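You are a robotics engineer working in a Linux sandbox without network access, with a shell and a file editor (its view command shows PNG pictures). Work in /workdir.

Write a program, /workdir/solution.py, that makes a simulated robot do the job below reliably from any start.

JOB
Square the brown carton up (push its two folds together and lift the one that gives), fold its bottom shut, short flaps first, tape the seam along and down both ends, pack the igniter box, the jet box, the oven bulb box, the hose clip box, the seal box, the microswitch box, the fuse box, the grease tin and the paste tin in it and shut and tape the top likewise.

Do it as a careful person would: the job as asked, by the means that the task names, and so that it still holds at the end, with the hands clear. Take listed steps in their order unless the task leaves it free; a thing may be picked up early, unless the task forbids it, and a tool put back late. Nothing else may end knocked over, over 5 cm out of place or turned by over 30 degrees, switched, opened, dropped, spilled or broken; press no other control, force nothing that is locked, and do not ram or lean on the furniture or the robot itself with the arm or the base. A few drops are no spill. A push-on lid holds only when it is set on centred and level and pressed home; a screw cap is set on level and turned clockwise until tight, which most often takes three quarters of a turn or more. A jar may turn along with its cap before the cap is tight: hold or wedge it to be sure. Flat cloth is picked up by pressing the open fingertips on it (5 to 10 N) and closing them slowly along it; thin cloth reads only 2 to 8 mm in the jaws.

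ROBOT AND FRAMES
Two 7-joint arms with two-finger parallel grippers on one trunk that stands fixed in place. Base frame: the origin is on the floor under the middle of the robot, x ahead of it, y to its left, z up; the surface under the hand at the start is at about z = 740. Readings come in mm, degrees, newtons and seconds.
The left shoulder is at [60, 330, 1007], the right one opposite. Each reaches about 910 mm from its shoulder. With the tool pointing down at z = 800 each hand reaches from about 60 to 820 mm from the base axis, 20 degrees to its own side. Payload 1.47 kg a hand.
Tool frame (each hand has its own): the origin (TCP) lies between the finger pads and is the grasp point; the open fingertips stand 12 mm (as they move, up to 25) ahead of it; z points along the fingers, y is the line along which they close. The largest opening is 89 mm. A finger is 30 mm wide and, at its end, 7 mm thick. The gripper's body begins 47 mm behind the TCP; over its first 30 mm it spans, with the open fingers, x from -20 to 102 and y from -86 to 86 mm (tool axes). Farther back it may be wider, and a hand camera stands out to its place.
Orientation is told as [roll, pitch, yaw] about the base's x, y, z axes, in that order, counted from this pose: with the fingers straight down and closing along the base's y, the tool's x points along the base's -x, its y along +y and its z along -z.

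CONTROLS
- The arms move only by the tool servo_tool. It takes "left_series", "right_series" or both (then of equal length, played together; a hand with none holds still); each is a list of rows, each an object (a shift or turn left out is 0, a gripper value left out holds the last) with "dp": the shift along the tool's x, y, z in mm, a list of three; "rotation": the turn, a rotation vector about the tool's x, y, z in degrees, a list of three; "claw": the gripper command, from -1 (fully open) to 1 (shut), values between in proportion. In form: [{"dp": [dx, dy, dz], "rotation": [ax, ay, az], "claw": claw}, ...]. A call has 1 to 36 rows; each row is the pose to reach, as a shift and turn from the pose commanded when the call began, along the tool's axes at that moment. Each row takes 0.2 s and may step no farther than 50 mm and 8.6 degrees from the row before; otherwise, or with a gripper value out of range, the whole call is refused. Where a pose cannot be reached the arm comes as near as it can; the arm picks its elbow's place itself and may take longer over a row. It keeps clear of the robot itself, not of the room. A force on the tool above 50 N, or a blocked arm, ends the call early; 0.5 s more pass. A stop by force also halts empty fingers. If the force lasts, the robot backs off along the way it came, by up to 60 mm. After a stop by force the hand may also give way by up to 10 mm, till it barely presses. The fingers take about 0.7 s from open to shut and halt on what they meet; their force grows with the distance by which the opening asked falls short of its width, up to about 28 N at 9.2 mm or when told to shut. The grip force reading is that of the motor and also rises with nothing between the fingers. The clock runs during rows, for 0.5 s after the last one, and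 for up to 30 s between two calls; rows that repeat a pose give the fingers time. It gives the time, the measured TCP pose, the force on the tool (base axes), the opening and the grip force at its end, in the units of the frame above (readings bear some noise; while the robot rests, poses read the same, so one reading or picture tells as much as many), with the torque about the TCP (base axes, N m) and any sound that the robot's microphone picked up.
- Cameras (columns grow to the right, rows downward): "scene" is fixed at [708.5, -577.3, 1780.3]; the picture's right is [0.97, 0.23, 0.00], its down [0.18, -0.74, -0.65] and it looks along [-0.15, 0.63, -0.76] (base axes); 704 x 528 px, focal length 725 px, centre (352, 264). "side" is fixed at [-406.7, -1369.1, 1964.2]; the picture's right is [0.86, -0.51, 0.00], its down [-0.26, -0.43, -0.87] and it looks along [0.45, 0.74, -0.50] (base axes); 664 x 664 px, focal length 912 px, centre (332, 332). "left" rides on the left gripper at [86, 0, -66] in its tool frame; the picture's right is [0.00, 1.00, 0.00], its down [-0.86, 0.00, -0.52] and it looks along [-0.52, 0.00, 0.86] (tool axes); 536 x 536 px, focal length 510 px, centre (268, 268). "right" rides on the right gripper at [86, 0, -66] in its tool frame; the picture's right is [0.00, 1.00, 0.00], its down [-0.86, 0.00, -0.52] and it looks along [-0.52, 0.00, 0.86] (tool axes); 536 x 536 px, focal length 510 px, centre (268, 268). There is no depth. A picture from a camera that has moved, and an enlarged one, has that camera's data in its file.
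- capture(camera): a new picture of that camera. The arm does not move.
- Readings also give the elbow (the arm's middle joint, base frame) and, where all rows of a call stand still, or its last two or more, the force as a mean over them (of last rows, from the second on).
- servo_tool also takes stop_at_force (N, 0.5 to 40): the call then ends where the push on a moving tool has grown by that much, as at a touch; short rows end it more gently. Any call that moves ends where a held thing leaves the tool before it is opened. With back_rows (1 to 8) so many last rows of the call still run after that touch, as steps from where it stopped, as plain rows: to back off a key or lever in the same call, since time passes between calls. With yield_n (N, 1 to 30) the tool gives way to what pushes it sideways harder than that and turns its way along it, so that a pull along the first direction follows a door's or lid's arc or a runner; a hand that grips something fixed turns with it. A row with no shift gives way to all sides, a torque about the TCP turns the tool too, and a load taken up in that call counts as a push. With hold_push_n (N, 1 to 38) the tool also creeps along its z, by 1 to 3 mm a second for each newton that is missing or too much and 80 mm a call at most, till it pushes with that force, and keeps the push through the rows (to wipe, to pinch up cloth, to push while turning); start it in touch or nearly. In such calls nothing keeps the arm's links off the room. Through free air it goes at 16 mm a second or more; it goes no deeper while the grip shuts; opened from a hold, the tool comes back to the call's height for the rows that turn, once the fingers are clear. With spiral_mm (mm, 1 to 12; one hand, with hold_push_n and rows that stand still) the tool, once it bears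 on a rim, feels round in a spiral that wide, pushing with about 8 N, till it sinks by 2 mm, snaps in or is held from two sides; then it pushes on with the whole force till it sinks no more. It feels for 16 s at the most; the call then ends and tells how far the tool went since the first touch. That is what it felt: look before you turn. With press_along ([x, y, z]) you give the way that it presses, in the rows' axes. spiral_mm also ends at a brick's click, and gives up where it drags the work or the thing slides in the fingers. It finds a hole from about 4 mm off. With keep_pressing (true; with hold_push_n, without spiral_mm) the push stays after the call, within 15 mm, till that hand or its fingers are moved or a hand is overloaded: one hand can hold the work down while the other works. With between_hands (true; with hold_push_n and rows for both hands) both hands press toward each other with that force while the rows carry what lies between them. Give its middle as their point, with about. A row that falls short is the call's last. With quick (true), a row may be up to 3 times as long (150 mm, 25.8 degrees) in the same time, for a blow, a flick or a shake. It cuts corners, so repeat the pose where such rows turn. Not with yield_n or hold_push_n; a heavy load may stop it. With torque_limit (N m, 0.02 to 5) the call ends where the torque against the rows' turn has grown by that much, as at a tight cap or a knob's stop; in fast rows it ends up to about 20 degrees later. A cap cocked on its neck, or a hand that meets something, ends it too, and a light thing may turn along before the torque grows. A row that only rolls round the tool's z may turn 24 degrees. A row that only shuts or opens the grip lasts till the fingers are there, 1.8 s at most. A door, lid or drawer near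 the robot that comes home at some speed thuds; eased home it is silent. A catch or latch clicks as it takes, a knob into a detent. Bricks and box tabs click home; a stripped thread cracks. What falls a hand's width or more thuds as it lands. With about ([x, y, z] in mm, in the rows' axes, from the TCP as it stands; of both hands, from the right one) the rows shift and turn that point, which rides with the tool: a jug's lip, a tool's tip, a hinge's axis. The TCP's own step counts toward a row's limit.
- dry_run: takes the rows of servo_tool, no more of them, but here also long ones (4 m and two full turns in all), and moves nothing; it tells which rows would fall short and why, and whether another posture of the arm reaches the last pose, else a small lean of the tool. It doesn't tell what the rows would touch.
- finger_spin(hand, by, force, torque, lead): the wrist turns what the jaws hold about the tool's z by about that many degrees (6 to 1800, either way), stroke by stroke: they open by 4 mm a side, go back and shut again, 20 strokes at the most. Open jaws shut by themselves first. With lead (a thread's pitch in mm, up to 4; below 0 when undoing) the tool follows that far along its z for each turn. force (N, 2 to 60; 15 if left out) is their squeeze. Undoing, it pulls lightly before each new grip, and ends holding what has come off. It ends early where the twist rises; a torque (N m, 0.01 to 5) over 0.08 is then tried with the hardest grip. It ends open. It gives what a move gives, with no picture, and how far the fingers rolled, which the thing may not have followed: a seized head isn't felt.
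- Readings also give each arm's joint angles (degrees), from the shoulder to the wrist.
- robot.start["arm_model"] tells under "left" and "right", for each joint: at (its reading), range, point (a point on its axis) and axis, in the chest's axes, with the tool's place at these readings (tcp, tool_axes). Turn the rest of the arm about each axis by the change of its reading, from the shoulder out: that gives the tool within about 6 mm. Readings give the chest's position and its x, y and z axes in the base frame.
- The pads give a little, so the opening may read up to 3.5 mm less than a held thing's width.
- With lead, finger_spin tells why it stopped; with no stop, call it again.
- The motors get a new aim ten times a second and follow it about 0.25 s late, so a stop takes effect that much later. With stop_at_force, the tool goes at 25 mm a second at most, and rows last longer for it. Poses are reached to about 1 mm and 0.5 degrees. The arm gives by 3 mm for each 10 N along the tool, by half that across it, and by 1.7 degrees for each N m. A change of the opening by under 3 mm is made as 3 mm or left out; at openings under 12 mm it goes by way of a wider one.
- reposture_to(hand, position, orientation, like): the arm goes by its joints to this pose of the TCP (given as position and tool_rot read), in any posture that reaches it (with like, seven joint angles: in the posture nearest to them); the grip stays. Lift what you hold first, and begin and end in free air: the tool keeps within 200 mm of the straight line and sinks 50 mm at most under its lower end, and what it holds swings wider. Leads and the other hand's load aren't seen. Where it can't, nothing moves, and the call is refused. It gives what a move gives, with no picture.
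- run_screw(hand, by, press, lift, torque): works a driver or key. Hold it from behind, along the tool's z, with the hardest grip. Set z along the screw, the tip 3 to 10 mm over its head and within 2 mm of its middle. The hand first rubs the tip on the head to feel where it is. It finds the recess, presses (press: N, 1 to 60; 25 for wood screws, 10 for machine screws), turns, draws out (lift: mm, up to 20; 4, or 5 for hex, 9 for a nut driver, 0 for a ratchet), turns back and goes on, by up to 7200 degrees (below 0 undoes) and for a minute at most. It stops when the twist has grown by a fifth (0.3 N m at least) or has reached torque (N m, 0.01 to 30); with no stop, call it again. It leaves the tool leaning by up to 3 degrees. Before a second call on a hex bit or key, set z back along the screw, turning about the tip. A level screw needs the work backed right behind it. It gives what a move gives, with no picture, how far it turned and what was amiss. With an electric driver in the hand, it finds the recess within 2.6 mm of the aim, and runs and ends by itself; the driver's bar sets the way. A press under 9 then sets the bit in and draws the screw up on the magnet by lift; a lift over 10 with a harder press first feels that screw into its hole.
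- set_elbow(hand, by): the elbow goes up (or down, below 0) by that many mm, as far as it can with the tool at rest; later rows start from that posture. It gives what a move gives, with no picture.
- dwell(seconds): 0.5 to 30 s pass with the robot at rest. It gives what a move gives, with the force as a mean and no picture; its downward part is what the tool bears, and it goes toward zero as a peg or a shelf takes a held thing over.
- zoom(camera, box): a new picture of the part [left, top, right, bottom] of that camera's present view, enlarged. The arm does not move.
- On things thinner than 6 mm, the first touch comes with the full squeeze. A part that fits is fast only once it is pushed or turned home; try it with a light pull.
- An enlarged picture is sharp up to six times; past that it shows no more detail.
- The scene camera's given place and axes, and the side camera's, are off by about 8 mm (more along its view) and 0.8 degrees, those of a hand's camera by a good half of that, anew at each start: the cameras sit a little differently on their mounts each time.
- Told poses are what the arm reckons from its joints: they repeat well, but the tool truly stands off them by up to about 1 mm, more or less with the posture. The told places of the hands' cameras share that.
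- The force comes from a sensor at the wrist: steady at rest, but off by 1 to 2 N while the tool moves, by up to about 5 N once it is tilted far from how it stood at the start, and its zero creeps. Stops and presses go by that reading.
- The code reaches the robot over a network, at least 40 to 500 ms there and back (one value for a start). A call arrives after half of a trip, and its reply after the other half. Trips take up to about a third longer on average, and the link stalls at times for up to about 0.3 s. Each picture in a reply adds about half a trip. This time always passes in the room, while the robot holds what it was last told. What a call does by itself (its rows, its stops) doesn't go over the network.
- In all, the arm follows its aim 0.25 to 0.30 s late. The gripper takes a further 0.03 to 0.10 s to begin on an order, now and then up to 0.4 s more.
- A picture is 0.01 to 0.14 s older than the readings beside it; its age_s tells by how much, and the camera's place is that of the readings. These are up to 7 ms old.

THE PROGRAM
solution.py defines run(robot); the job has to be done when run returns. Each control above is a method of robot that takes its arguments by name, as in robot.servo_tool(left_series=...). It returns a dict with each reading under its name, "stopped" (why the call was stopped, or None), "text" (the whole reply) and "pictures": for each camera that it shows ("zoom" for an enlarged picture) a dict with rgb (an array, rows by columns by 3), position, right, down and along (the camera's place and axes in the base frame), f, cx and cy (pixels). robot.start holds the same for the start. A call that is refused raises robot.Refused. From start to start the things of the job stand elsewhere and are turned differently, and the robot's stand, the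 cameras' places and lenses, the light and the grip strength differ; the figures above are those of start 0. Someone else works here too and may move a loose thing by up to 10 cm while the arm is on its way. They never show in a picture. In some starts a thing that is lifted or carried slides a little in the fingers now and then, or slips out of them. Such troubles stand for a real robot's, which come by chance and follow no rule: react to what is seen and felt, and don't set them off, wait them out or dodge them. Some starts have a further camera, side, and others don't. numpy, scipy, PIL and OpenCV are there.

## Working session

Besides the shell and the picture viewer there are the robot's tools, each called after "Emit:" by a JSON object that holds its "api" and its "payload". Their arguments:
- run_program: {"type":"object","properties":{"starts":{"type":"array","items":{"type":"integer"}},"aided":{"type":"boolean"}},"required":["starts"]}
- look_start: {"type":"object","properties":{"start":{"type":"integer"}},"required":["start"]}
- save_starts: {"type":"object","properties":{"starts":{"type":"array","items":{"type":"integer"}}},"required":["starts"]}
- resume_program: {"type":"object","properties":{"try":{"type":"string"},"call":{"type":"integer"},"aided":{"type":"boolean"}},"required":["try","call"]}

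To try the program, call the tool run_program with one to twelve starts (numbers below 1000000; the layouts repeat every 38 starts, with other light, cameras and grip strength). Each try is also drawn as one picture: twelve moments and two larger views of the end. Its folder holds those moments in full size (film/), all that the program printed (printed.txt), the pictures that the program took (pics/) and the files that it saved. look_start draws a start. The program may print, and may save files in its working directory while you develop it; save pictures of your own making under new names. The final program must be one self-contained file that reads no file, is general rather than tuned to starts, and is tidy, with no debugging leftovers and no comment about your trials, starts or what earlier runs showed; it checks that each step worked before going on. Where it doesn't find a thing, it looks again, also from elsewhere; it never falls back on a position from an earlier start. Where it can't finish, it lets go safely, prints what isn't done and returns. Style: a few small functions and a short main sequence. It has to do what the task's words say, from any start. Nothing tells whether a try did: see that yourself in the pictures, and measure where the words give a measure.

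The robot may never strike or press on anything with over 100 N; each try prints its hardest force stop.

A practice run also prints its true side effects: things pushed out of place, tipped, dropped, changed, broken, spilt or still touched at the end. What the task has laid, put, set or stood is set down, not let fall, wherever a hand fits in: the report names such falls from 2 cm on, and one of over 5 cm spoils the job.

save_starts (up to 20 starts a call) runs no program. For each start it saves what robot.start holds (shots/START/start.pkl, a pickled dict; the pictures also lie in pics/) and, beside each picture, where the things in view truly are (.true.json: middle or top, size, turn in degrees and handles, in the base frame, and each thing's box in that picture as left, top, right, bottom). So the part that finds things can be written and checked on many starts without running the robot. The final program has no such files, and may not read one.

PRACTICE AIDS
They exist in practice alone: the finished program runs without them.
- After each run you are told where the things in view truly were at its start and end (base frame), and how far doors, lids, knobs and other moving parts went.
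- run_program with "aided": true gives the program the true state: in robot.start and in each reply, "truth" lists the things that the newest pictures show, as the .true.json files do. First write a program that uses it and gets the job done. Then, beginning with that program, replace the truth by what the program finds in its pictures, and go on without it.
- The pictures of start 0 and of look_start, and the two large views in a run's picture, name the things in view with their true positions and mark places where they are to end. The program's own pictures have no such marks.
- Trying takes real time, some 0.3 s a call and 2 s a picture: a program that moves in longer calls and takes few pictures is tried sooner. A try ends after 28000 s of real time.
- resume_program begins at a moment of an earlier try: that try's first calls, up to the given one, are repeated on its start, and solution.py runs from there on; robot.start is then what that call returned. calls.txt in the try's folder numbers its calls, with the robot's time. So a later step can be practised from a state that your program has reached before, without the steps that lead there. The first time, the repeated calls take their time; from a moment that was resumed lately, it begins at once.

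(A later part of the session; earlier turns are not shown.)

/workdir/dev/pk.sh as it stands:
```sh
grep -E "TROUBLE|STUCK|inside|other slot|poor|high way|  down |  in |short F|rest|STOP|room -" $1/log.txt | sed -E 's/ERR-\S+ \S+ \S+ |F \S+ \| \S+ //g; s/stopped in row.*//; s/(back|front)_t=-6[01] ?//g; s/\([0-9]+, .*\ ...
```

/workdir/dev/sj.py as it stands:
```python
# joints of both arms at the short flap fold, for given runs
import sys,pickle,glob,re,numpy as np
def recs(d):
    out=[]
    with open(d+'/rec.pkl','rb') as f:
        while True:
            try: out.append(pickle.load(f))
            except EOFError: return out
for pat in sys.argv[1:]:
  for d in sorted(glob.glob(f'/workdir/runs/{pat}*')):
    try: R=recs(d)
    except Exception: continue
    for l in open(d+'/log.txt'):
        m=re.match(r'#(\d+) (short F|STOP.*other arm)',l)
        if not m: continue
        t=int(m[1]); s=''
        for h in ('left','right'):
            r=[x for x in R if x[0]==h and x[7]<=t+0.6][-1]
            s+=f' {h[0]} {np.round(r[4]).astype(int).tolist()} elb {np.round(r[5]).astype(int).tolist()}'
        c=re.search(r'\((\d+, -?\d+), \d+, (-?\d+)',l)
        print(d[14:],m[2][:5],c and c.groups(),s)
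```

Emit:
{"api": "run_program", "payload": {"starts": [2,4,28,34,23,14,30,17], "aided": true}}

```text
start 2: the program ran to its end; ended at 695 s after 316 calls; force stops 0; side effects: none; picture: runs/065_start2/film.png
truly, at the start (base frame, mm): igniter box middle [596.0, 364.0, 758.0], turned 27.0 degrees; brown carton inside top [411.0, 89.0, 818.0], turned -91.0 degrees; jet box middle [396.0, 318.0, 754.0], turned 56.0 degrees; oven bulb box middle [512.0, 360.0, 757.0], turned -16.0 degrees; hose clip box middle [506.0, 280.0, 756.0], turned 111.0 degrees; seal box middle [731.0, 226.0, 753.0], turned 171.0 degrees; microswitch box middle [588.0, 269.0, 755.0], turned 100.0 degrees; fuse box middle [680.0, 332.0, 752.0], turned -117.0 degrees; grease tin middle [670.0, 237.0, 756.0], turned -93.0 degrees; paste tin middle [728.0, 134.0, 756.0], turned -88.0 degrees; brown carton back wall middle [454.0, -61.0, 751.0], turned to 178.0 degrees (shut 90.0, open 0.0); brown carton right wall middle [454.0, -96.0, 744.0], turned to 2.0 degrees (shut 90.0, open 0.0); brown carton back top flap middle [543.0, -62.0, 751.0], turned to 0.0 degrees (shut 90.0, open 0.0); brown carton back bottom flap middle [365.0, -60.0, 751.0], turned to 0.0 degrees (shut 90.0, open 0.0); brown carton right top flap middle [539.0, -97.0, 744.0], turned to -0.0 degrees (shut 90.0, open 0.0); brown carton right bottom flap middle [369.0, -95.0, 744.0], turned to -0.0 degrees (shut 90.0, open 0.0)
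truly, at the end (base frame, mm): brown carton middle [458.0, 67.0, 866.0], turned 132.0 degrees; igniter box middle [596.0, 364.0, 758.0], turned 27.0 degrees; brown carton inside top [402.0, 16.0, 911.0], turned 132.0 degrees; jet box middle [396.0, 318.0, 754.0], turned 56.0 degrees; oven bulb box middle [512.0, 360.0, 757.0], turned -16.0 degrees; hose clip box middle [506.0, 280.0, 756.0], turned 111.0 degrees; seal box middle [731.0, 226.0, 753.0], turned 171.0 degrees; microswitch box middle [588.0, 269.0, 755.0], turned 100.0 degrees; fuse box middle [680.0, 332.0, 752.0], turned -117.0 degrees; grease tin middle [670.0, 237.0, 756.0], turned -93.0 degrees; paste tin middle [728.0, 134.0, 756.0], turned -88.0 degrees; brown carton right bottom flap middle [352.0, 70.0, 913.0], turned to 90.0 degrees (shut 90.0, open 0.0); brown carton front bottom flap middle [430.0, 42.0, 917.0], turned to 90.3 degrees (shut 90.0, open 0.0); brown carton right wall middle [326.0, 98.0, 866.0], turned to 89.8 degrees (shut 90.0, open 0.0); brown carton left bottom flap middle [451.0, -39.0, 913.0], turned to 90.0 degrees (shut 90.0, open 0.0); brown carton left wall middle [477.0, -67.0, 866.0], turned to 89.8 degrees (shut 90.0, open 0.0)
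truly, parts that move: brown carton back wall turns from 90 (shut) to 0 (open) degrees: 178 at the start, 66.2 to 178 on the way, 90.2 at the end; brown carton right wall turns from 90 (shut) to 0 (open) degrees: 2 at the start, 2 to 135 on the way, 89.8 at the end; brown carton back top flap turns from 90 (shut) to 0 (open) degrees: 0 at the start, 0 to 1.1 on the way, 1.1 at the end; brown carton back bottom flap turns from 90 (shut) to 0 (open) degrees: 0 at the start, 0 to 90.3 on the way, 90.3 at the end; brown carton right top flap turns from 90 (shut) to 0 (open) degrees: -0 at the start, -0 to -0 on the way, 0 at the end; brown carton right bottom flap turns from 90 (shut) to 0 (open) degrees: -0 at the start, -0 to 149 on the way, 90 at the end; brown carton left top flap turns from 90 (shut) to 0 (open) degrees: 0 at the start, 0 to 0 on the way, 0 at the end; brown carton left wall turns from 90 (shut) to 0 (open) degrees: 2 at the start, 2 to 135 on the way, 89.8 at the end
laying the tape gun back: stopped (right hand): the held thing left the tool; the commanded pose is now the measured one
tumble: the right hand could not reach its goal
tumble: the right hand could not reach its goal
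tumble: the right hand could not reach its goal
Stopped, because the carton did not take the form that it should have. Not done: turn it upright, pack it, fold its top shut, tape its top

start 4: the program ran to its end; ended at 1476 s after 714 calls; force stops 0; side effects: none; picture: runs/065_start4/film.png
truly, at the start (base frame, mm): igniter box middle [408.0, 367.0, 758.0], turned -85.0 degrees; brown carton inside top [420.0, 58.0, 818.0], turned -81.0 degrees; jet box middle [595.0, 239.0, 754.0], turned 177.0 degrees; oven bulb box middle [503.0, 363.0, 757.0], turned 19.0 degrees; hose clip box middle [471.0, 269.0, 756.0], turned -147.0 degrees; seal box middle [689.0, 360.0, 753.0], turned 30.0 degrees; microswitch box middle [695.0, 78.0, 755.0], turned 31.0 degrees; fuse box middle [691.0, 163.0, 752.0], turned -147.0 degrees; grease tin middle [579.0, 361.0, 756.0], turned 61.0 degrees; paste tin middle [727.0, 276.0, 756.0], turned 154.0 degrees; brown carton back wall middle [487.0, -83.0, 751.0], turned to 178.0 degrees (shut 90.0, open 0.0); brown carton back bottom flap middle [400.0, -97.0, 751.0], turned to 0.0 degrees (shut 90.0, open 0.0); brown carton left wall middle [458.0, 100.0, 748.0], turned to 2.0 degrees (shut 90.0, open 0.0); brown carton right wall middle [493.0, -118.0, 744.0], turned to 2.0 degrees (shut 90.0, open 0.0); brown carton front bottom flap middle [376.0, 51.0, 742.0], turned to 0.0 degrees (shut 90.0, open 0.0); brown carton back top flap middle [575.0, -69.0, 751.0], turned to 0.0 degrees (shut 90.0, open 0.0)
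truly, at the end (base frame, mm): brown carton middle [556.0, 23.0, 792.0], turned -16.0 degrees; igniter box middle [520.0, -1.0, 764.0], turned -104.0 degrees; brown carton inside top [535.0, -51.0, 748.0], turned -16.0 degrees; jet box middle [572.0, -109.0, 761.0], turned -105.0 degrees; oven bulb box middle [444.0, 375.0, 757.0], turned 12.0 degrees; hose clip box middle [506.0, -46.0, 763.0], turned 77.0 degrees; seal box middle [595.0, -17.0, 760.0], turned -106.0 degrees; microswitch box middle [582.0, -55.0, 762.0], turned -105.0 degrees; fuse box middle [505.0, -93.0, 758.0], turned -103.0 degrees; grease tin middle [525.0, -50.0, 792.0], turned -55.0 degrees; paste tin middle [540.0, -5.0, 796.0], turned 52.0 degrees; brown carton back top flap middle [525.0, -99.0, 869.0], turned to 47.7 degrees (shut 90.0, open 0.0); red tape gun middle [519.0, -262.0, 769.0], turned -8.0 degrees; brown carton back wall middle [517.0, -126.0, 792.0], turned to 91.4 degrees (shut 90.0, open 0.0); brown carton front top flap middle [548.0, -5.0, 869.0], turned to 47.7 degrees (shut 90.0, open 0.0); brown carton left top flap middle [466.0, -31.0, 841.0], turned to 87.9 degrees (shut 90.0, open 0.0)
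truly, parts that move: brown carton back wall turns from 90 (shut) to 0 (open) degrees: 178 at the start, 66.6 to 178 on the way, 91.4 at the end; brown carton back bottom flap turns from 90 (shut) to 0 (open) degrees: 0 at the start, 0 to 90.3 on the way, 90 at the end; brown carton left wall turns from 90 (shut) to 0 (open) degrees: 2 at the start, 2 to 135 on the way, 88.6 at the end; brown carton right wall turns from 90 (shut) to 0 (open) degrees: 2 at the start, 2 to 135 on the way, 88.6 at the end; brown carton front bottom flap turns from 90 (shut) to 0 (open) degrees: 0 at the start, 0 to 90.3 on the way, 90 at the end; brown carton back top flap turns from 90 (shut) to 0 (open) degrees: 0 at the start, -105 to 90.3 on the way, 47.7 at the end; brown carton right bottom flap turns from 90 (shut) to 0 (open) degrees: -0 at the start, -0 to 151.5 on the way, 89.8 at the end; brown carton right top flap turns from 90 (shut) to 0 (open) degrees: -0 at the start, -0 to 143 on the way, 87.9 at the end
packing: the fingers did not close on the item
tape: the right hand could not reach its goal
tape: the right hand could not reach its goal
tape: the right hand could not reach its goal
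Stopped, because the carton did not take the form that it should have. Not done: tape its top

start 28: the program ran to its end; ended at 1659 s after 844 calls; force stops 0; side effects: none; picture: runs/065_start28/film.png
truly, at the start (base frame, mm): igniter box middle [421.0, 366.0, 758.0], turned 74.0 degrees; brown carton inside top [452.0, 62.0, 818.0], turned -96.0 degrees; jet box middle [386.0, 286.0, 754.0], turned 32.0 degrees; oven bulb box middle [721.0, 249.0, 757.0], turned 31.0 degrees; hose clip box middle [703.0, 117.0, 756.0], turned 13.0 degrees; seal box middle [794.0, 351.0, 753.0], turned 144.0 degrees; microswitch box middle [559.0, 236.0, 755.0], turned -61.0 degrees; fuse box middle [528.0, 331.0, 752.0], turned 8.0 degrees; grease tin middle [463.0, 295.0, 756.0], turned 16.0 degrees; paste tin middle [659.0, 348.0, 756.0], turned 158.0 degrees; brown carton back wall middle [481.0, -92.0, 751.0], turned to 178.0 degrees (shut 90.0, open 0.0); brown carton left wall middle [500.0, 92.0, 748.0], turned to 2.0 degrees (shut 90.0, open 0.0); brown carton front bottom flap middle [408.0, 66.0, 742.0], turned to 0.0 degrees (shut 90.0, open 0.0); brown carton back bottom flap middle [393.0, -83.0, 751.0], turned to 0.0 degrees (shut 90.0, open 0.0); brown carton left bottom flap middle [416.0, 101.0, 748.0], turned to 0.0 degrees (shut 90.0, open 0.0); brown carton right wall middle [478.0, -127.0, 744.0], turned to 2.0 degrees (shut 90.0, open 0.0)
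truly, at the end (base frame, mm): brown carton middle [566.0, 101.0, 792.0], turned 7.0 degrees; igniter box middle [545.0, 67.0, 764.0], turned 98.0 degrees; brown carton inside top [575.0, 25.0, 748.0], turned 7.0 degrees; jet box middle [633.0, -17.0, 761.0], turned 98.0 degrees; oven bulb box middle [562.0, -26.0, 763.0], turned 98.0 degrees; hose clip box middle [546.0, 19.0, 762.0], turned -81.0 degrees; seal box middle [621.0, 78.0, 760.0], turned 97.0 degrees; microswitch box middle [620.0, 31.0, 762.0], turned -83.0 degrees; fuse box middle [576.0, -23.0, 791.0], turned 97.0 degrees; grease tin middle [585.0, 27.0, 793.0], turned -55.0 degrees; paste tin middle [564.0, 70.0, 796.0], turned 73.0 degrees; brown carton front top flap middle [570.0, 73.0, 869.0], turned to 47.6 degrees (shut 90.0, open 0.0); brown carton left top flap middle [503.0, 17.0, 841.0], turned to 87.5 degrees (shut 90.0, open 0.0); red tape gun middle [620.0, -241.0, 769.0], turned -1.0 degrees; brown carton back top flap middle [584.0, -23.0, 869.0], turned to 47.8 degrees (shut 90.0, open 0.0); brown carton left wall middle [466.0, 11.0, 792.0], turned to 89.0 degrees (shut 90.0, open 0.0)
truly, parts that move: brown carton back wall turns from 90 (shut) to 0 (open) degrees: 178 at the start, 67.8 to 178 on the way, 91 at the end; brown carton left wall turns from 90 (shut) to 0 (open) degrees: 2 at the start, 2 to 135 on the way, 89 at the end; brown carton front bottom flap turns from 90 (shut) to 0 (open) degrees: 0 at the start, 0 to 90.3 on the way, 90 at the end; brown carton back bottom flap turns from 90 (shut) to 0 (open) degrees: 0 at the start, 0 to 90.3 on the way, 90 at the end; brown carton left bottom flap turns from 90 (shut) to 0 (open) degrees: 0 at the start, 0 to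 150.9 on the way, 89.7 at the end; brown carton right wall turns from 90 (shut) to 0 (open) degrees: 2 at the start, 2 to 135 on the way, 89 at the end; brown carton right top flap turns from 90 (shut) to 0 (open) degrees: -0 at the start, -0 to 141.1 on the way, 87.6 at the end; brown carton back top flap turns from 90 (shut) to 0 (open) degrees: 0 at the start, -104.8 to 90.3 on the way, 47.8 at the end
packing: stopped in row 21 (left hand): the held thing left the tool; the commanded pose is now the measured one
laying the tape gun back: the right hand could not reach its goal
tape: the right hand could not reach its goal
tape: the right hand could not reach its goal
Stopped, because the carton did not take the form that it should have. Not done: tape its top

start 34: the program ran to its end; ended at 1214 s after 603 calls; force stops 0; side effects: none; picture: runs/065_start34/film.png
truly, at the start (base frame, mm): igniter box middle [457.0, 344.0, 758.0], turned 82.0 degrees; brown carton inside top [517.0, 109.0, 818.0], turned -94.0 degrees; jet box middle [375.0, 295.0, 754.0], turned -23.0 degrees; oven bulb box middle [480.0, 436.0, 757.0], turned -66.0 degrees; hose clip box middle [509.0, 275.0, 756.0], turned 177.0 degrees; seal box middle [585.0, 383.0, 753.0], turned -138.0 degrees; microswitch box middle [588.0, 285.0, 755.0], turned 10.0 degrees; fuse box middle [751.0, 433.0, 752.0], turned 91.0 degrees; grease tin middle [736.0, 353.0, 756.0], turned 124.0 degrees; paste tin middle [662.0, 290.0, 756.0], turned -19.0 degrees; brown carton back wall middle [551.0, -44.0, 751.0], turned to 178.0 degrees (shut 90.0, open 0.0); brown carton right wall middle [548.0, -79.0, 744.0], turned to 2.0 degrees (shut 90.0, open 0.0); brown carton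 back top flap middle [639.0, -50.0, 751.0], turned to 0.0 degrees (shut 90.0, open 0.0); brown carton back bottom flap middle [462.0, -37.0, 751.0], turned to 0.0 degrees (shut 90.0, open 0.0); brown carton right top flap middle [633.0, -84.0, 744.0], turned to -0.0 degrees (shut 90.0, open 0.0); brown carton right bottom flap middle [464.0, -73.0, 744.0], turned to -0.0 degrees (shut 90.0, open 0.0)
truly, at the end (base frame, mm): brown carton middle [564.0, 61.0, 792.0], turned -15.0 degrees; igniter box middle [530.0, 39.0, 764.0], turned 76.0 degrees; brown carton inside top [544.0, -13.0, 748.0], turned -15.0 degrees; jet box middle [578.0, -69.0, 761.0], turned 75.0 degrees; oven bulb box middle [508.0, -54.0, 763.0], turned 77.0 degrees; hose clip box middle [511.0, -5.0, 763.0], turned 76.0 degrees; seal box middle [603.0, 21.0, 760.0], turned 75.0 degrees; microswitch box middle [583.0, -23.0, 763.0], turned -105.0 degrees; fuse box middle [522.0, -57.0, 791.0], turned -104.0 degrees; grease tin middle [550.0, -12.0, 792.0], turned 27.0 degrees; paste tin middle [549.0, 37.0, 796.0], turned -133.0 degrees; red tape gun middle [525.0, -247.0, 769.0], turned -5.0 degrees; brown carton back top flap middle [536.0, -51.0, 843.0], turned to 90.3 degrees (shut 90.0, open 0.0); brown carton front top flap middle [554.0, 24.0, 843.0], turned to 90.3 degrees (shut 90.0, open 0.0); brown carton left top flap middle [474.0, 6.0, 839.0], turned to 90.0 degrees (shut 90.0, open 0.0); brown carton back wall middle [526.0, -88.0, 792.0], turned to 90.9 degrees (shut 90.0, open 0.0)
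truly, parts that move: brown carton back wall turns from 90 (shut) to 0 (open) degrees: 178 at the start, 65.9 to 178 on the way, 90.9 at the end; brown carton right wall turns from 90 (shut) to 0 (open) degrees: 2 at the start, 2 to 135 on the way, 89.1 at the end; brown carton back top flap turns from 90 (shut) to 0 (open) degrees: 0 at the start, -104.7 to 90.3 on the way, 90.3 at the end; brown carton back bottom flap turns from 90 (shut) to 0 (open) degrees: 0 at the start, 0 to 90.3 on the way, 90 at the end; brown carton right top flap turns from 90 (shut) to 0 (open) degrees: -0 at the start, -0 to 142.1 on the way, 90 at the end; brown carton right bottom flap turns from 90 (shut) to 0 (open) degrees: -0 at the start, -0 to 150.1 on the way, 89.7 at the end; brown carton left bottom flap turns from 90 (shut) to 0 (open) degrees: 0 at the start, 0 to 150.2 on the way, 89.7 at the end; brown carton left wall turns from 90 (shut) to 0 (open) degrees: 2 at the start, 2 to 135 on the way, 89.1 at the end

start 23: the program ran to its end; ended at 1634 s after 770 calls; force stops 0; side effects: none; picture: runs/065_start23/film.png
truly, at the start (base frame, mm): brown carton middle [552.0, 202.0, 742.0], turned -94.0 degrees; igniter box middle [392.0, 485.0, 758.0], turned -84.0 degrees; brown carton inside top [508.0, 206.0, 818.0], turned -94.0 degrees; jet box middle [573.0, 351.0, 754.0], turned -85.0 degrees; oven bulb box middle [718.0, 427.0, 757.0], turned -147.0 degrees; hose clip box middle [403.0, 378.0, 756.0], turned 163.0 degrees; seal box middle [639.0, 445.0, 753.0], turned 159.0 degrees; microswitch box middle [740.0, 344.0, 755.0], turned -23.0 degrees; fuse box middle [492.0, 393.0, 752.0], turned -32.0 degrees; grease tin middle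 [493.0, 487.0, 756.0], turned -71.0 degrees; paste tin middle [737.0, 195.0, 756.0], turned 10.0 degrees; brown carton back wall middle [541.0, 53.0, 751.0], turned to 178.0 degrees (shut 90.0, open 0.0); brown carton right wall middle [538.0, 18.0, 744.0], turned to 2.0 degrees (shut 90.0, open 0.0); brown carton back bottom flap middle [452.0, 60.0, 751.0], turned to 0.0 degrees (shut 90.0, open 0.0); brown carton right bottom flap middle [453.0, 24.0, 744.0], turned to -0.0 degrees (shut 90.0, open 0.0); red tape gun middle [516.0, -130.0, 769.0], turned -3.0 degrees
truly, at the end (base frame, mm): brown carton middle [535.0, 158.0, 792.0], turned -5.0 degrees; igniter box middle [505.0, 131.0, 764.0], turned -95.0 degrees; brown carton inside top [527.0, 82.0, 748.0], turned -5.0 degrees; jet box middle [572.0, 31.0, 761.0], turned 85.0 degrees; oven bulb box middle [501.0, 36.0, 763.0], turned -95.0 degrees; hose clip box middle [495.0, 86.0, 763.0], turned 86.0 degrees; seal box middle [582.0, 125.0, 760.0], turned 85.0 degrees; microswitch box middle [570.0, 79.0, 762.0], turned -95.0 degrees; fuse box middle [515.0, 37.0, 791.0], turned 85.0 degrees; grease tin middle [535.0, 84.0, 793.0], turned -44.0 degrees; paste tin middle [524.0, 131.0, 797.0], turned -141.0 degrees; brown carton front top flap middle [538.0, 191.0, 862.0], turned to -60.8 degrees (shut 90.0, open 0.0); brown carton left top flap middle [436.0, 90.0, 872.0], turned to 31.5 degrees (shut 90.0, open 0.0); brown carton right top flap middle [620.0, 73.0, 872.0], turned to 30.4 degrees (shut 90.0, open 0.0); brown carton left wall middle [417.0, 92.0, 792.0], turned to 89.6 degrees (shut 90.0, open 0.0); brown carton back top flap middle [518.0, -28.0, 862.0], turned to -61.1 degrees (shut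 90.0, open 0.0)
truly, parts that move: brown carton back wall turns from 90 (shut) to 0 (open) degrees: 178 at the start, 68.6 to 178 on the way, 90.4 at the end; brown carton right wall turns from 90 (shut) to 0 (open) degrees: 2 at the start, 2 to 135 on the way, 89.6 at the end; brown carton back bottom flap turns from 90 (shut) to 0 (open) degrees: 0 at the start, 0 to 90.4 on the way, 90.2 at the end; brown carton right bottom flap turns from 90 (shut) to 0 (open) degrees: -0 at the start, -0 to 148.6 on the way, 89.9 at the end; brown carton right top flap turns from 90 (shut) to 0 (open) degrees: -0 at the start, -0 to 58.6 on the way, 30.4 at the end; brown carton left bottom flap turns from 90 (shut) to 0 (open) degrees: 0 at the start, 0 to 149.5 on the way, 89.9 at the end; brown carton front bottom flap turns from 90 (shut) to 0 (open) degrees: 0 at the start, 0 to 90.4 on the way, 90.2 at the end; brown carton left wall turns from 90 (shut) to 0 (open) degrees: 2 at the start, 2 to 135 on the way, 89.6 at the end
fold_short_flaps: stopped in row 15 (left hand): the arm was blocked (arm near the other arm); the commanded pose is now the measured one
fold_short_flaps: stopped in row 15 (left hand): the arm was blocked (arm near the other arm); the commanded pose is now the measured one
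fold_short_flaps: stopped in row 14 (left hand): the arm was blocked (arm near the other arm); the commanded pose is now the measured one
Stopped, because the carton did not take the form that it should have. Not done: fold its top shut, tape its top

start 14: the program ran to its end; ended at 1165 s after 595 calls; force stops 0; side effects: none; picture: runs/065_start14/film.png
truly, at the start (base frame, mm): brown carton middle [524.0, 245.0, 742.0], turned -90.0 degrees; igniter box middle [414.0, 510.0, 758.0], turned -86.0 degrees; brown carton inside top [479.0, 245.0, 818.0], turned -90.0 degrees; jet box middle [413.0, 409.0, 754.0], turned -57.0 degrees; oven bulb box middle [508.0, 524.0, 757.0], turned 168.0 degrees; hose clip box middle [502.0, 430.0, 756.0], turned -84.0 degrees; seal box middle [599.0, 509.0, 753.0], turned -34.0 degrees; microswitch box middle [574.0, 403.0, 755.0], turned 167.0 degrees; fuse box middle [701.0, 268.0, 752.0], turned -15.0 degrees; grease tin middle [719.0, 435.0, 756.0], turned -61.0 degrees; paste tin middle [720.0, 363.0, 756.0], turned 16.0 degrees; brown carton back bottom flap middle [435.0, 95.0, 751.0], turned to 0.0 degrees (shut 90.0, open 0.0); brown carton back wall middle [524.0, 95.0, 751.0], turned to 178.0 degrees (shut 90.0, open 0.0); red tape gun middle [538.0, -135.0, 769.0], turned 0.0 degrees; brown carton back top flap middle [613.0, 95.0, 751.0], turned to 0.0 degrees (shut 90.0, open 0.0); brown carton left bottom flap middle [439.0, 280.0, 748.0], turned to 0.0 degrees (shut 90.0, open 0.0)
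truly, at the end (base frame, mm): brown carton middle [511.0, 201.0, 792.0], turned -6.0 degrees; igniter box middle [482.0, 173.0, 764.0], turned -95.0 degrees; brown carton inside top [503.0, 125.0, 748.0], turned -6.0 degrees; jet box middle [552.0, 73.0, 761.0], turned 85.0 degrees; oven bulb box middle [479.0, 79.0, 763.0], turned 86.0 degrees; hose clip box middle [474.0, 126.0, 763.0], turned -93.0 degrees; seal box middle [559.0, 167.0, 760.0], turned -94.0 degrees; microswitch box middle [549.0, 120.0, 762.0], turned 85.0 degrees; fuse box middle [493.0, 77.0, 791.0], turned 85.0 degrees; grease tin middle [513.0, 127.0, 793.0], turned -157.0 degrees; paste tin middle [502.0, 172.0, 796.0], turned -108.0 degrees; brown carton front top flap middle [514.0, 234.0, 862.0], turned to -60.9 degrees (shut 90.0, open 0.0); brown carton left top flap middle [418.0, 134.0, 870.0], turned to 37.3 degrees (shut 90.0, open 0.0); brown carton right top flap middle [596.0, 115.0, 870.0], turned to 35.6 degrees (shut 90.0, open 0.0); brown carton left wall middle [395.0, 135.0, 792.0], turned to 87.4 degrees (shut 90.0, open 0.0); brown carton back top flap middle [499.0, 14.0, 862.0], turned to -61.0 degrees (shut 90.0, open 0.0)
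truly, parts that move: brown carton back bottom flap turns from 90 (shut) to 0 (open) degrees: 0 at the start, 0 to 90.3 on the way, 90.2 at the end; brown carton back wall turns from 90 (shut) to 0 (open) degrees: 178 at the start, 47.7 to 178 on the way, 92.6 at the end; brown carton back top flap turns from 90 (shut) to 0 (open) degrees: 0 at the start, -105 to 1 on the way, -61 at the end; brown carton left bottom flap turns from 90 (shut) to 0 (open) degrees: 0 at the start, 0 to 149.6 on the way, 89.8 at the end; brown carton front bottom flap turns from 90 (shut) to 0 (open) degrees: 0 at the start, 0 to 90.3 on the way, 90.2 at the end; brown carton left wall turns from 90 (shut) to 0 (open) degrees: 2 at the start, 2 to 135 on the way, 87.4 at the end; brown carton left top flap turns from 90 (shut) to 0 (open) degrees: 0 at the start, 0 to 71 on the way, 37.3 at the end; brown carton front top flap turns from 90 (shut) to 0 (open) degrees: 0 at the start, -104.8 to 2.2 on the way, -60.9 at the end
packing: stopped in row 4 (left hand): the held thing left the tool; the commanded pose is now the measured one
fold_short_flaps: stopped in row 16 (left hand): the arm was blocked (arm near the other arm); the commanded pose is now the measured one
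fold_short_flaps: stopped in row 16 (left hand): the arm was blocked (hand on something outside); the commanded pose is now the measured one
fold_short_flaps: stopped in row 16 (left hand): the arm was blocked (hand on something outside); the commanded pose is now the measured one
Stopped, because the carton did not take the form that it should have. Not done: fold its top shut, tape its top

start 30: the program ran to its end; ended at 726 s after 317 calls; force stops 0; side effects: none; picture: runs/065_start30/film.png
truly, at the start (base frame, mm): brown carton middle [592.0, 69.0, 742.0], turned -81.0 degrees; igniter box middle [384.0, 131.0, 758.0], turned 5.0 degrees; brown carton inside top [548.0, 62.0, 818.0], turned -81.0 degrees; jet box middle [432.0, 250.0, 754.0], turned -144.0 degrees; oven bulb box middle [470.0, 371.0, 757.0], turned -107.0 degrees; hose clip box middle [505.0, 273.0, 756.0], turned -92.0 degrees; seal box middle [737.0, 133.0, 753.0], turned -176.0 degrees; microswitch box middle [644.0, 244.0, 755.0], turned -99.0 degrees; fuse box middle [390.0, 331.0, 752.0], turned 64.0 degrees; grease tin middle [596.0, 309.0, 756.0], turned 109.0 degrees; paste tin middle [664.0, 319.0, 756.0], turned 179.0 degrees; brown carton back bottom flap middle [527.0, -93.0, 751.0], turned to 0.0 degrees (shut 90.0, open 0.0); brown carton right bottom flap middle [537.0, -127.0, 744.0], turned to -0.0 degrees (shut 90.0, open 0.0); brown carton front bottom flap middle [504.0, 56.0, 742.0], turned to 0.0 degrees (shut 90.0, open 0.0); brown carton left bottom flap middle [502.0, 91.0, 748.0], turned to 0.0 degrees (shut 90.0, open 0.0); brown carton back wall middle [615.0, -79.0, 751.0], turned to 178.0 degrees (shut 90.0, open 0.0)
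truly, at the end (base frame, mm): brown carton middle [481.0, 50.0, 866.0], turned 160.0 degrees; igniter box middle [384.0, 131.0, 758.0], turned 5.0 degrees; brown carton inside top [455.0, -22.0, 911.0], turned 160.0 degrees; jet box middle [432.0, 250.0, 754.0], turned -144.0 degrees; oven bulb box middle [470.0, 371.0, 757.0], turned -107.0 degrees; hose clip box middle [505.0, 273.0, 756.0], turned -92.0 degrees; seal box middle [737.0, 133.0, 753.0], turned -176.0 degrees; microswitch box middle [644.0, 244.0, 755.0], turned -99.0 degrees; fuse box middle [390.0, 331.0, 752.0], turned 64.0 degrees; grease tin middle [596.0, 309.0, 756.0], turned 109.0 degrees; paste tin middle [664.0, 319.0, 756.0], turned 179.0 degrees; brown carton back bottom flap middle [433.0, -63.0, 940.0], turned to 53.1 degrees (shut 90.0, open 0.0); brown carton front bottom flap middle [470.0, 22.0, 940.0], turned to 53.1 degrees (shut 90.0, open 0.0); brown carton back wall middle [423.0, -92.0, 866.0], turned to 92.4 degrees (shut 90.0, open 0.0); brown carton left bottom flap middle [521.0, -44.0, 913.0], turned to 90.0 degrees (shut 90.0, open 0.0); brown carton right bottom flap middle [382.0, 3.0, 912.0], turned to 91.9 degrees (shut 90.0, open 0.0)
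truly, parts that move: brown carton back bottom flap turns from 90 (shut) to 0 (open) degrees: 0 at the start, 0 to 90.3 on the way, 53.1 at the end; brown carton right bottom flap turns from 90 (shut) to 0 (open) degrees: -0 at the start, -0 to 154.6 on the way, 91.9 at the end; brown carton front bottom flap turns from 90 (shut) to 0 (open) degrees: 0 at the start, 0 to 90.3 on the way, 53.1 at the end; brown carton left bottom flap turns from 90 (shut) to 0 (open) degrees: 0 at the start, 0 to 150.7 on the way, 90 at the end; brown carton back wall turns from 90 (shut) to 0 (open) degrees: 178 at the start, 68.8 to 178 on the way, 92.4 at the end; brown carton right wall turns from 90 (shut) to 0 (open) degrees: 2 at the start, 2 to 135 on the way, 87.6 at the end; brown carton left top flap turns from 90 (shut) to 0 (open) degrees: 0 at the start, 0 to 1 on the way, 1 at the end; brown carton front top flap turns from 90 (shut) to 0 (open) degrees: 0 at the start, 0 to 0.1 on the way, 0.1 at the end
laying the tape gun back: stopped (right hand): the held thing left the tool; the commanded pose is now the measured one
laying the tape gun back: stopped in row 11 (right hand): the held thing left the tool; the commanded pose is now the measured one
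tape: the tape gun could not be laid back
tape: the hand did not close on the gun's handle
tape: the hand did not close on the gun's handle
Stopped, because the carton did not take the form that it should have. Not done: tape its bottom, turn it upright, pack it, fold its top shut, tape its top

start 17: the program ran to its end; ended at 1565 s after 692 calls; force stops 0; side effects: none; picture: runs/065_start17/film.png
truly, at the start (base frame, mm): brown carton middle [536.0, 143.0, 742.0], turned -99.0 degrees; igniter box middle [436.0, 434.0, 758.0], turned 93.0 degrees; brown carton inside top [491.0, 150.0, 818.0], turned -99.0 degrees; jet box middle [485.0, 363.0, 754.0], turned 144.0 degrees; oven bulb box middle [726.0, 389.0, 757.0], turned 109.0 degrees; hose clip box middle [772.0, 264.0, 756.0], turned -119.0 degrees; seal box middle [634.0, 396.0, 753.0], turned 18.0 degrees; microswitch box middle [770.0, 177.0, 755.0], turned 43.0 degrees; fuse box middle [657.0, 288.0, 752.0], turned -25.0 degrees; grease tin middle [561.0, 356.0, 756.0], turned -86.0 degrees; paste tin middle [808.0, 389.0, 756.0], turned 179.0 degrees; brown carton back bottom flap middle [425.0, 9.0, 751.0], turned to 0.0 degrees (shut 90.0, open 0.0); brown carton right bottom flap middle [424.0, -27.0, 744.0], turned to -0.0 degrees (shut 90.0, open 0.0); brown carton back wall middle [513.0, -5.0, 751.0], turned to 178.0 degrees (shut 90.0, open 0.0); brown carton right wall middle [508.0, -40.0, 744.0], turned to 2.0 degrees (shut 90.0, open 0.0); brown carton front bottom flap middle [448.0, 157.0, 742.0], turned to 0.0 degrees (shut 90.0, open 0.0)
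truly, at the end (base frame, mm): brown carton middle [561.0, 97.0, 792.0], turned -15.0 degrees; igniter box middle [528.0, 75.0, 764.0], turned 75.0 degrees; brown carton inside top [542.0, 23.0, 748.0], turned -15.0 degrees; jet box middle [579.0, -37.0, 761.0], turned -105.0 degrees; oven bulb box middle [508.0, -20.0, 763.0], turned -105.0 degrees; hose clip box middle [512.0, 30.0, 763.0], turned 76.0 degrees; seal box middle [604.0, 55.0, 760.0], turned -104.0 degrees; microswitch box middle [585.0, 11.0, 762.0], turned -105.0 degrees; fuse box middle [523.0, -22.0, 791.0], turned 75.0 degrees; grease tin middle [550.0, 22.0, 793.0], turned 169.0 degrees; paste tin middle [548.0, 71.0, 796.0], turned 70.0 degrees; brown carton front top flap middle [552.0, 60.0, 843.0], turned to 90.3 degrees (shut 90.0, open 0.0); brown carton left top flap middle [471.0, 42.0, 839.0], turned to 90.0 degrees (shut 90.0, open 0.0); brown carton left wall middle [434.0, 51.0, 792.0], turned to 89.5 degrees (shut 90.0, open 0.0); red tape gun middle [627.0, -202.0, 769.0], turned -10.0 degrees; brown carton back top flap middle [533.0, -15.0, 843.0], turned to 90.3 degrees (shut 90.0, open 0.0)
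truly, parts that move: brown carton back bottom flap turns from 90 (shut) to 0 (open) degrees: 0 at the start, 0 to 90.3 on the way, 90 at the end; brown carton right bottom flap turns from 90 (shut) to 0 (open) degrees: -0 at the start, -0 to 149.3 on the way, 89.7 at the end; brown carton back wall turns from 90 (shut) to 0 (open) degrees: 178 at the start, 47.7 to 178 on the way, 90.5 at the end; brown carton right wall turns from 90 (shut) to 0 (open) degrees: 2 at the start, 2 to 135 on the way, 89.5 at the end; brown carton front bottom flap turns from 90 (shut) to 0 (open) degrees: 0 at the start, 0 to 90.3 on the way, 90 at the end; brown carton left bottom flap turns from 90 (shut) to 0 (open) degrees: 0 at the start, 0 to 149.6 on the way, 89.7 at the end; brown carton left wall turns from 90 (shut) to 0 (open) degrees: 2 at the start, 2 to 135 on the way, 89.5 at the end; brown carton left top flap turns from 90 (shut) to 0 (open) degrees: 0 at the start, 0 to 138.3 on the way, 90 at the end
packing: the fingers did not close on the item
```

```bash
cd /workdir && for s in 2 4 28 23 14 30; do echo "=== $s"; grep -E "STOP|TROUBLE|strain|refused" runs/065_start$s/log.txt | sed -E 's/F \S+ \| \S+ //; s/(back|front|left|right)_(t|b|wall)=\S+ //g; s/approached as far as the arm can: //; s/; the commanded pose.*//' | grep -v "TROUBLE.*reach its" | cut -c1-210 | head -7; done
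```

```text
=== 2
#155 STOP  ERR-l[0, 13, 0]/0 ERR-r[0, -13, 1]/0 (485, 46, 866, 180, 90) stopped in row 3 (right hand): the held thing left the tool
#424 TROUBLE stopped (right hand): the held thing left the tool
strain right 54 [  3. -71.  53. 153.  25.  49. 161.]
#589 STOP  ERR-l[0, 0, -156]/0 ERR-r[-1, 0, -153]/0 (458, 67, 866, 132, 90) right hand out of reach, row 32 (row 32: the arm would meet the robot's body; short by 3.0 mm and 0.0 degrees)
strain right 55 [  3. -71.  53. 153.  25.  49. 162.]
#627 STOP  ERR-l[0, 0, -156]/0 ERR-r[0, 0, -153]/0 (458, 67, 866, 132, 90) right hand out of reach, row 32 (row 32: the arm would meet the robot's body; short by 3.0 mm and 0.0 degrees)
strain right 55 [  3. -71.  53. 153.  25.  49. 162.]
=== 4
#223 STOP ERR-l[67, -19, -39]/0 ERR-r[-68, 19, -42]/0 (565, 19, 866, 165, 90) left hand out of reach, row 17 (row 17: the arm would meet the other arm; short by 4.0 mm and 0.0 degrees)
#504 STOP ERR-l[-3, 15, 0]/0 ERR-r[3, -16, 0]/0 (529, 15, 854, -82, 93) stopped in row 4 (left hand): the held thing left the tool
strain left 45 [ 164.   24. -125.  134.  137.    1.   -6.]
#559 STOP  ERR-l[1, 16, 0]/0 ERR-r[-1, -15, 0]/0 (491, 24, 792, -6, 90) stopped in row 3 (right hand): the held thing left the tool
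#712 TROUBLE the fingers did not close on the item [503. 362. 781.] (490, 23, 792, -6, 90)
refused right [ 27. -14.  -6. 138.  90.  -2. -32.] [ 49.7 -18.4 -14.  145.1 110.6 -36.4 -84.2] it found no way there; nothing moved
refused right [  4.  -9.   1. 131.  70.  32.  19.] [ 49.7 -18.4 -14.  145.1 110.6 -36.4 -84.2] it found no way there; nothing moved
=== 28
#648 STOP ERR-l[150, -215, 128]/55 (490, 17, 792, -5, 90) heard: thud stopped in row 21 (left hand): the held thing left the tool
#648 TROUBLE stopped in row 21 (left hand): the held thing left the tool
strain right 250 [-46.  48.  69.  84.  -0.  69.  96.]
#1381 STOP  ERR-l[2, -2, 10]/0 ERR-r[84, 59, 32]/0 (567, 101, 792, 7, 90) right hand out of reach, row 5 (row 5: the arm is stretched; short by 3.0 mm and 0.0 degrees)
#1382 STOP  ERR-l[1, -1, 13]/1 (567, 101, 792, 7, 90) right hand out of reach, row 1 (row 1: the arm is stretched; short by 7.0 mm and 0.0 degrees)
#1383 STOP ERR-l[10, 2, 19]/0 (566, 101, 792, 7, 90) stopped in row 3 (left hand): the held thing left the tool
refused right [-3. 52. 50. 35. -5. 76. 78.] [  5.9  73.9  53.2  -3.1  -8.1 101.6 100. ] it found no way there; nothing moved
=== 23
#1462 STOP ERR-l[58, -5, -23]/0 ERR-r[-53, 6, -21]/8 (535, 158, 792, -5, 90) stops so far: 1 stopped in row 15 (left hand): the arm was blocked (arm near the other arm)
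#1462 TROUBLE stopped in row 15 (left hand): the arm was blocked (arm near the other arm)
#1468 STOP ERR-r[-3, -1, 65]/5 (535, 158, 792, -5, 90) right hand out of reach, row 4 (row 4: the arm would meet the other arm; short by 23.0 mm and 2.0 degrees) stops so far: 1
#1470 STOP (535, 158, 792, -5, 90) right hand out of reach, row 1 (row 1: the arm would meet the other arm; short by 24.0 mm and 2.0 degrees) stops so far: 1
#1526 STOP ERR-l[57, -5, -23]/0 ERR-r[-54, 7, -22]/7 (535, 158, 792, -5, 90) stops so far: 2 stopped in row 15 (left hand): the arm was blocked (arm near the other arm)
#1526 TROUBLE stopped in row 15 (left hand): the arm was blocked (arm near the other arm)
#1531 STOP ERR-r[-2, -1, 67]/5 (535, 158, 792, -5, 90) right hand out of reach, row 4 (row 4: the arm would meet the other arm; short by 23.0 mm and 2.0 degrees) stops so far: 2
=== 14
#105 STOP ERR-l[0, 0, 34]/0 ERR-r[0, -1, 100]/0 (524, 269, 847, -90, 72) stopped in row 5 (left hand): the held thing left the tool
#152 STOP ERR-l[0, 14, 1]/0 ERR-r[0, -15, 1]/0 (497, 200, 866, -177, 90) stopped in row 4 (right hand): the held thing left the tool
strain right 36 [-53. -12.  65. 125.  65.  55.  82.]
#900 STOP ERR-l[-19, 1, 30]/8 (511, 201, 792, -5, 90) stopped in row 4 (left hand): the held thing left the tool
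#900 TROUBLE stopped in row 4 (left hand): the held thing left the tool
#1004 STOP ERR-l[62, -4, -30]/0 ERR-r[-57, 6, -26]/9 (511, 201, 792, -6, 90) stops so far: 1 stopped in row 16 (left hand): the arm was blocked (arm near the other arm)
#1004 TROUBLE stopped in row 16 (left hand): the arm was blocked (arm near the other arm)
=== 30
#212 STOP ERR-l[67, -18, -38]/0 ERR-r[-68, 18, -41]/0 (559, 25, 866, 165, 90) left hand out of reach, row 17 (row 17: the arm would meet the other arm; short by 5.0 mm and 0.0 degrees)
#334 TROUBLE the right hand did not meet the carton ERR-l[1, -2, 11]/0 ERR-r[2, -1, 9]/1 (559, 23, 866, 166, 90)
#338 STOP ERR-l[0, 0, 46]/0 ERR-r[2, -1, 9]/1 (547, 26, 866, 165, 90) stopped in row 3 (left hand): the held thing left the tool
#347 TROUBLE stopped (right hand): the held thing left the tool
#416 STOP ERR-r[-27, -35, 110]/0 (481, 50, 866, 160, 90) stopped in row 11 (right hand): the held thing left the tool
#416 TROUBLE stopped in row 11 (right hand): the held thing left the tool
#604 TROUBLE the tape gun could not be laid back (481, 50, 866, 160, 90)
```

```bash
cd /workdir && python3 dev/sj.py 065_start23 065_start14 065_start4 065_start30 | cut -c1-170 | awk '!s[$1 $2 $3]++'; python3 - <<'E'
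import sys; sys.path.insert(0,'/workdir/dev')
from aa import *
for n,ql,qr in (): pass
E
python3 dev/aa.py 065_start23 065_start14 065_start4 065_start30 | cut -c1-150| awk '!s[$1 $2 $3]++'; ls runs/065_start23/film
```

```text
065_start23 short ('560, 158', '165')  l [25, 5, 4, 123, 0, 52, -165] elb [127, 294, 1295] r [35, 47, 1, 60, -1, 73, 51] elb [264, -185, 1168]
065_start23 STOP  ('535, 158', '-5')  l [-106, -54, 100, 101, -115, -80, -26] elb [176, 111, 1172] r [16, 56, 41, 54, -34, 79, 55] elb [304, -222, 1138]
065_start14 short ('562, 197', '164')  l [108, 33, -91, 125, 38, 62, 161] elb [60, 163, 1253] r [37, 53, 3, 49, -3, 76, 55] elb [271, -168, 1141]
065_start14 STOP  ('511, 201', '-6')  l [-104, -53, 96, 112, -115, -78, -35] elb [166, 112, 1180] r [40, 51, 1, 55, -1, 73, 45] elb [259, -163, 1152]
065_start4 STOP  ('565, 19', '165')  l [32, 16, 11, 100, -3, 64, -152] elb [167, 251, 1273] r [23, 27, 2, 84, -1, 68, 41] elb [225, -257, 1243]
065_start4 short ('565, 19', '165')  l [72, 23, -35, 104, 15, 58, -164] elb [136, 194, 1261] r [23, 30, 2, 88, -1, 62, 41] elb [235, -253, 1235]
065_start4 short ('491, 23', '-6')  l [36, 16, 8, 124, 9, 34, -148] elb [160, 247, 1275] r [27, 27, 2, 105, -1, 48, 34] elb [218, -247, 1245]
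065_start30 STOP  ('559, 25', '165')  l [32, 15, 10, 101, -3, 64, -152] elb [162, 255, 1277] r [24, 28, 2, 83, -1, 69, 42] elb [226, -254, 1242]
065_start30 short ('559, 26', '165')  l [70, 21, -33, 105, 13, 57, -162] elb [136, 201, 1264] r [24, 30, 2, 87, -2, 62, 42] elb [236, -250, 1234]
[[  60.  330. 1007.]
 [  60.  330. 1007.]
 [ 133.  286. 1287.]
 [ 171.  253. 1272.]
 [ 408.   40. 1124.]
 [ 463.  -11. 1026.]
 [ 460.  -11.  876.]]
[[  60. -330. 1007.]
 [  60. -330. 1007.]
 [ 240. -292. 1235.]
 [ 272. -263. 1205.]
 [ 553.  -69. 1124.]
 [ 613.  -21. 1028.]
 [ 614.  -19.  878.]]
065_start23 short ('560, 158', '165') [(112, ('tool', 'f2')), (112, ('tool', 'fore')), (112, ('tool', 'w'))]
065_start23 STOP  ('535, 158', '-5') [(129, ('f2', 'tool')), (129, ('fore', 'tool')), (129, ('w', 'tool'))]
065_start14 short ('562, 197', '164') [(117, ('tool', 'f2')), (117, ('tool', 'fore')), (117, ('tool', 'w'))]
065_start14 STOP  ('511, 201', '-6') [(135, ('f2', 'tool')), (135, ('fore', 'tool')), (135, ('w', 'tool'))]
065_start4 STOP  ('565, 19', '165') [(95, ('tool', 'fore')), (100, ('tool', 'f2')), (100, ('tool', 'w'))]
065_start4 short ('565, 19', '165') [(96, ('tool', 'fore')), (101, ('tool', 'f2')), (101, ('tool', 'w'))]
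065_start4 short ('491, 23', '-6') [(117, ('tool', 'f2')), (117, ('tool', 'fore')), (117, ('tool', 'w'))]
065_start30 STOP  ('559, 25', '165') [(96, ('tool', 'fore')), (101, ('tool', 'f2')), (101, ('tool', 'w'))]
065_start30 short ('559, 26', '165') [(94, ('tool', 'fore')), (99, ('tool', 'f2')), (99, ('tool', 'w'))]
00_0s.png
01_52s.png
02_105s.png
03_150s.png
04_246s.png
05_381s.png
06_586s.png
07_763s.png
08_941s.png
09_1112s.png
10_1377s.png
11_1634s.png
```

```bash
cd /workdir && awk '/== stage 4/,/== stage 5/' runs/065_start4/log.txt | grep -A9 "#712" | sed -E 's/F \S+ \| \S+ //; s/(back|front|left|right)_(t|b|wall)=\S+ //g' | cut -c1-150; echo; awk '/== stage 6/,0' runs/065_start4/log.txt | sed -E 's/F \S+ \| \S+ //; s/(back|front|left|right)_(t|b|wall)=\S+ //g' | cut -c1-190 | head -16
```

```text
#712 TROUBLE the fingers did not close on the item [503. 362. 781.] (490, 23, 792, -6, 90)
   see 36 carton ((0, -61), (90, 90)) 0.98 err 1.5 -0.2 1.5
  inside oven bulb box 0.31 [-28.  56.  40.]
   see 37 oven bulb box ((34, 34, 56),) 0.78 err 71.1 -478.9 74.1
  inside oven bulb box 0.69 [-48.  41.  40.]
   see 38 oven bulb box  0.85 err 83.9 -468.8 73.8
   see 39 microswitch box  0.87 err -251.8 300.6 -19.3
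   see 39 fuse box  0.85 err -250.2 228.4 -20.8
hose clip box side 0 lean 0 play 13 room 10
#768 picked 51.5 12.6 (490, 23, 792, -6, 90)

== stage 6 at 1076.5
#1103 shifted ERR-l[2, 6, -1]/1 (561, 21, 796, -15, 90)
   see 52 carton ((90, 46), (90, 90)) 1.16 err -1.4 -1.5 0.6
   see 52 carton ((90, 46), (90, 90)) 1.18 err 0.2 -2.0 0.6
   see 53 tape gun  1.14 err 2.7 0.3 0.2
   see 54 tape gun  1.04 err 2.7 1.7 0.4
#1149 gun 22.1 23.2 (561, 22, 792, -15, 90)
#1167 held  ERR-l[2, -2, 11]/0 (561, 22, 792, -15, 90)
refused right [ 27. -14.  -6. 138.  90.  -2. -32.] [ 49.7 -18.4 -14.  145.1 110.6 -36.4 -84.2] it found no way there; nothing moved
refused right [  4.  -9.   1. 131.  70.  32.  19.] [ 49.7 -18.4 -14.  145.1 110.6 -36.4 -84.2] it found no way there; nothing moved
refused right [-19.  -4.   9. 123.  50.  67.  71.] [ 49.7 -18.4 -14.  145.1 110.6 -36.4 -84.2] it found no way there; nothing moved
#1176 STOP  ERR-l[2, -2, 11]/0 ERR-r[102, 26, 32]/0 (561, 21, 792, -15, 90) right hand out of reach, approached as far as the arm can: row 6 (row 6: the arm is stretched; short by 22.0 mm an
#1176 TROUBLE the right hand could not reach its goal  ERR-l[2, -2, 11]/0 (561, 21, 792, -15, 90) right hand out of reach, approached as far as the arm can: row 6 (row 6: the arm is stretche
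#1178 STOP ERR-l[-3, 0, 22]/0 ERR-r[-2, -8, 7]/0 (561, 22, 792, -15, 90) right hand out of reach, approached as far as the arm can: row 2 (row 2: joint 6 at its end (1 is at the shoulder); s
#1179 STOP ERR-r[-4, -4, 5]/0 (561, 22, 792, -15, 90) right hand out of reach, approached as far as the arm can: row 2 (row 2: joint 6 at its end (1 is at the shoulder); short by 8.0 mm and 
refused right [131. -56. -57.  70. 113. -77. -62.] [158.6 -72.4 -66.4  32.1 118.2 -93.  -53. ] it found no way there; nothing moved
```

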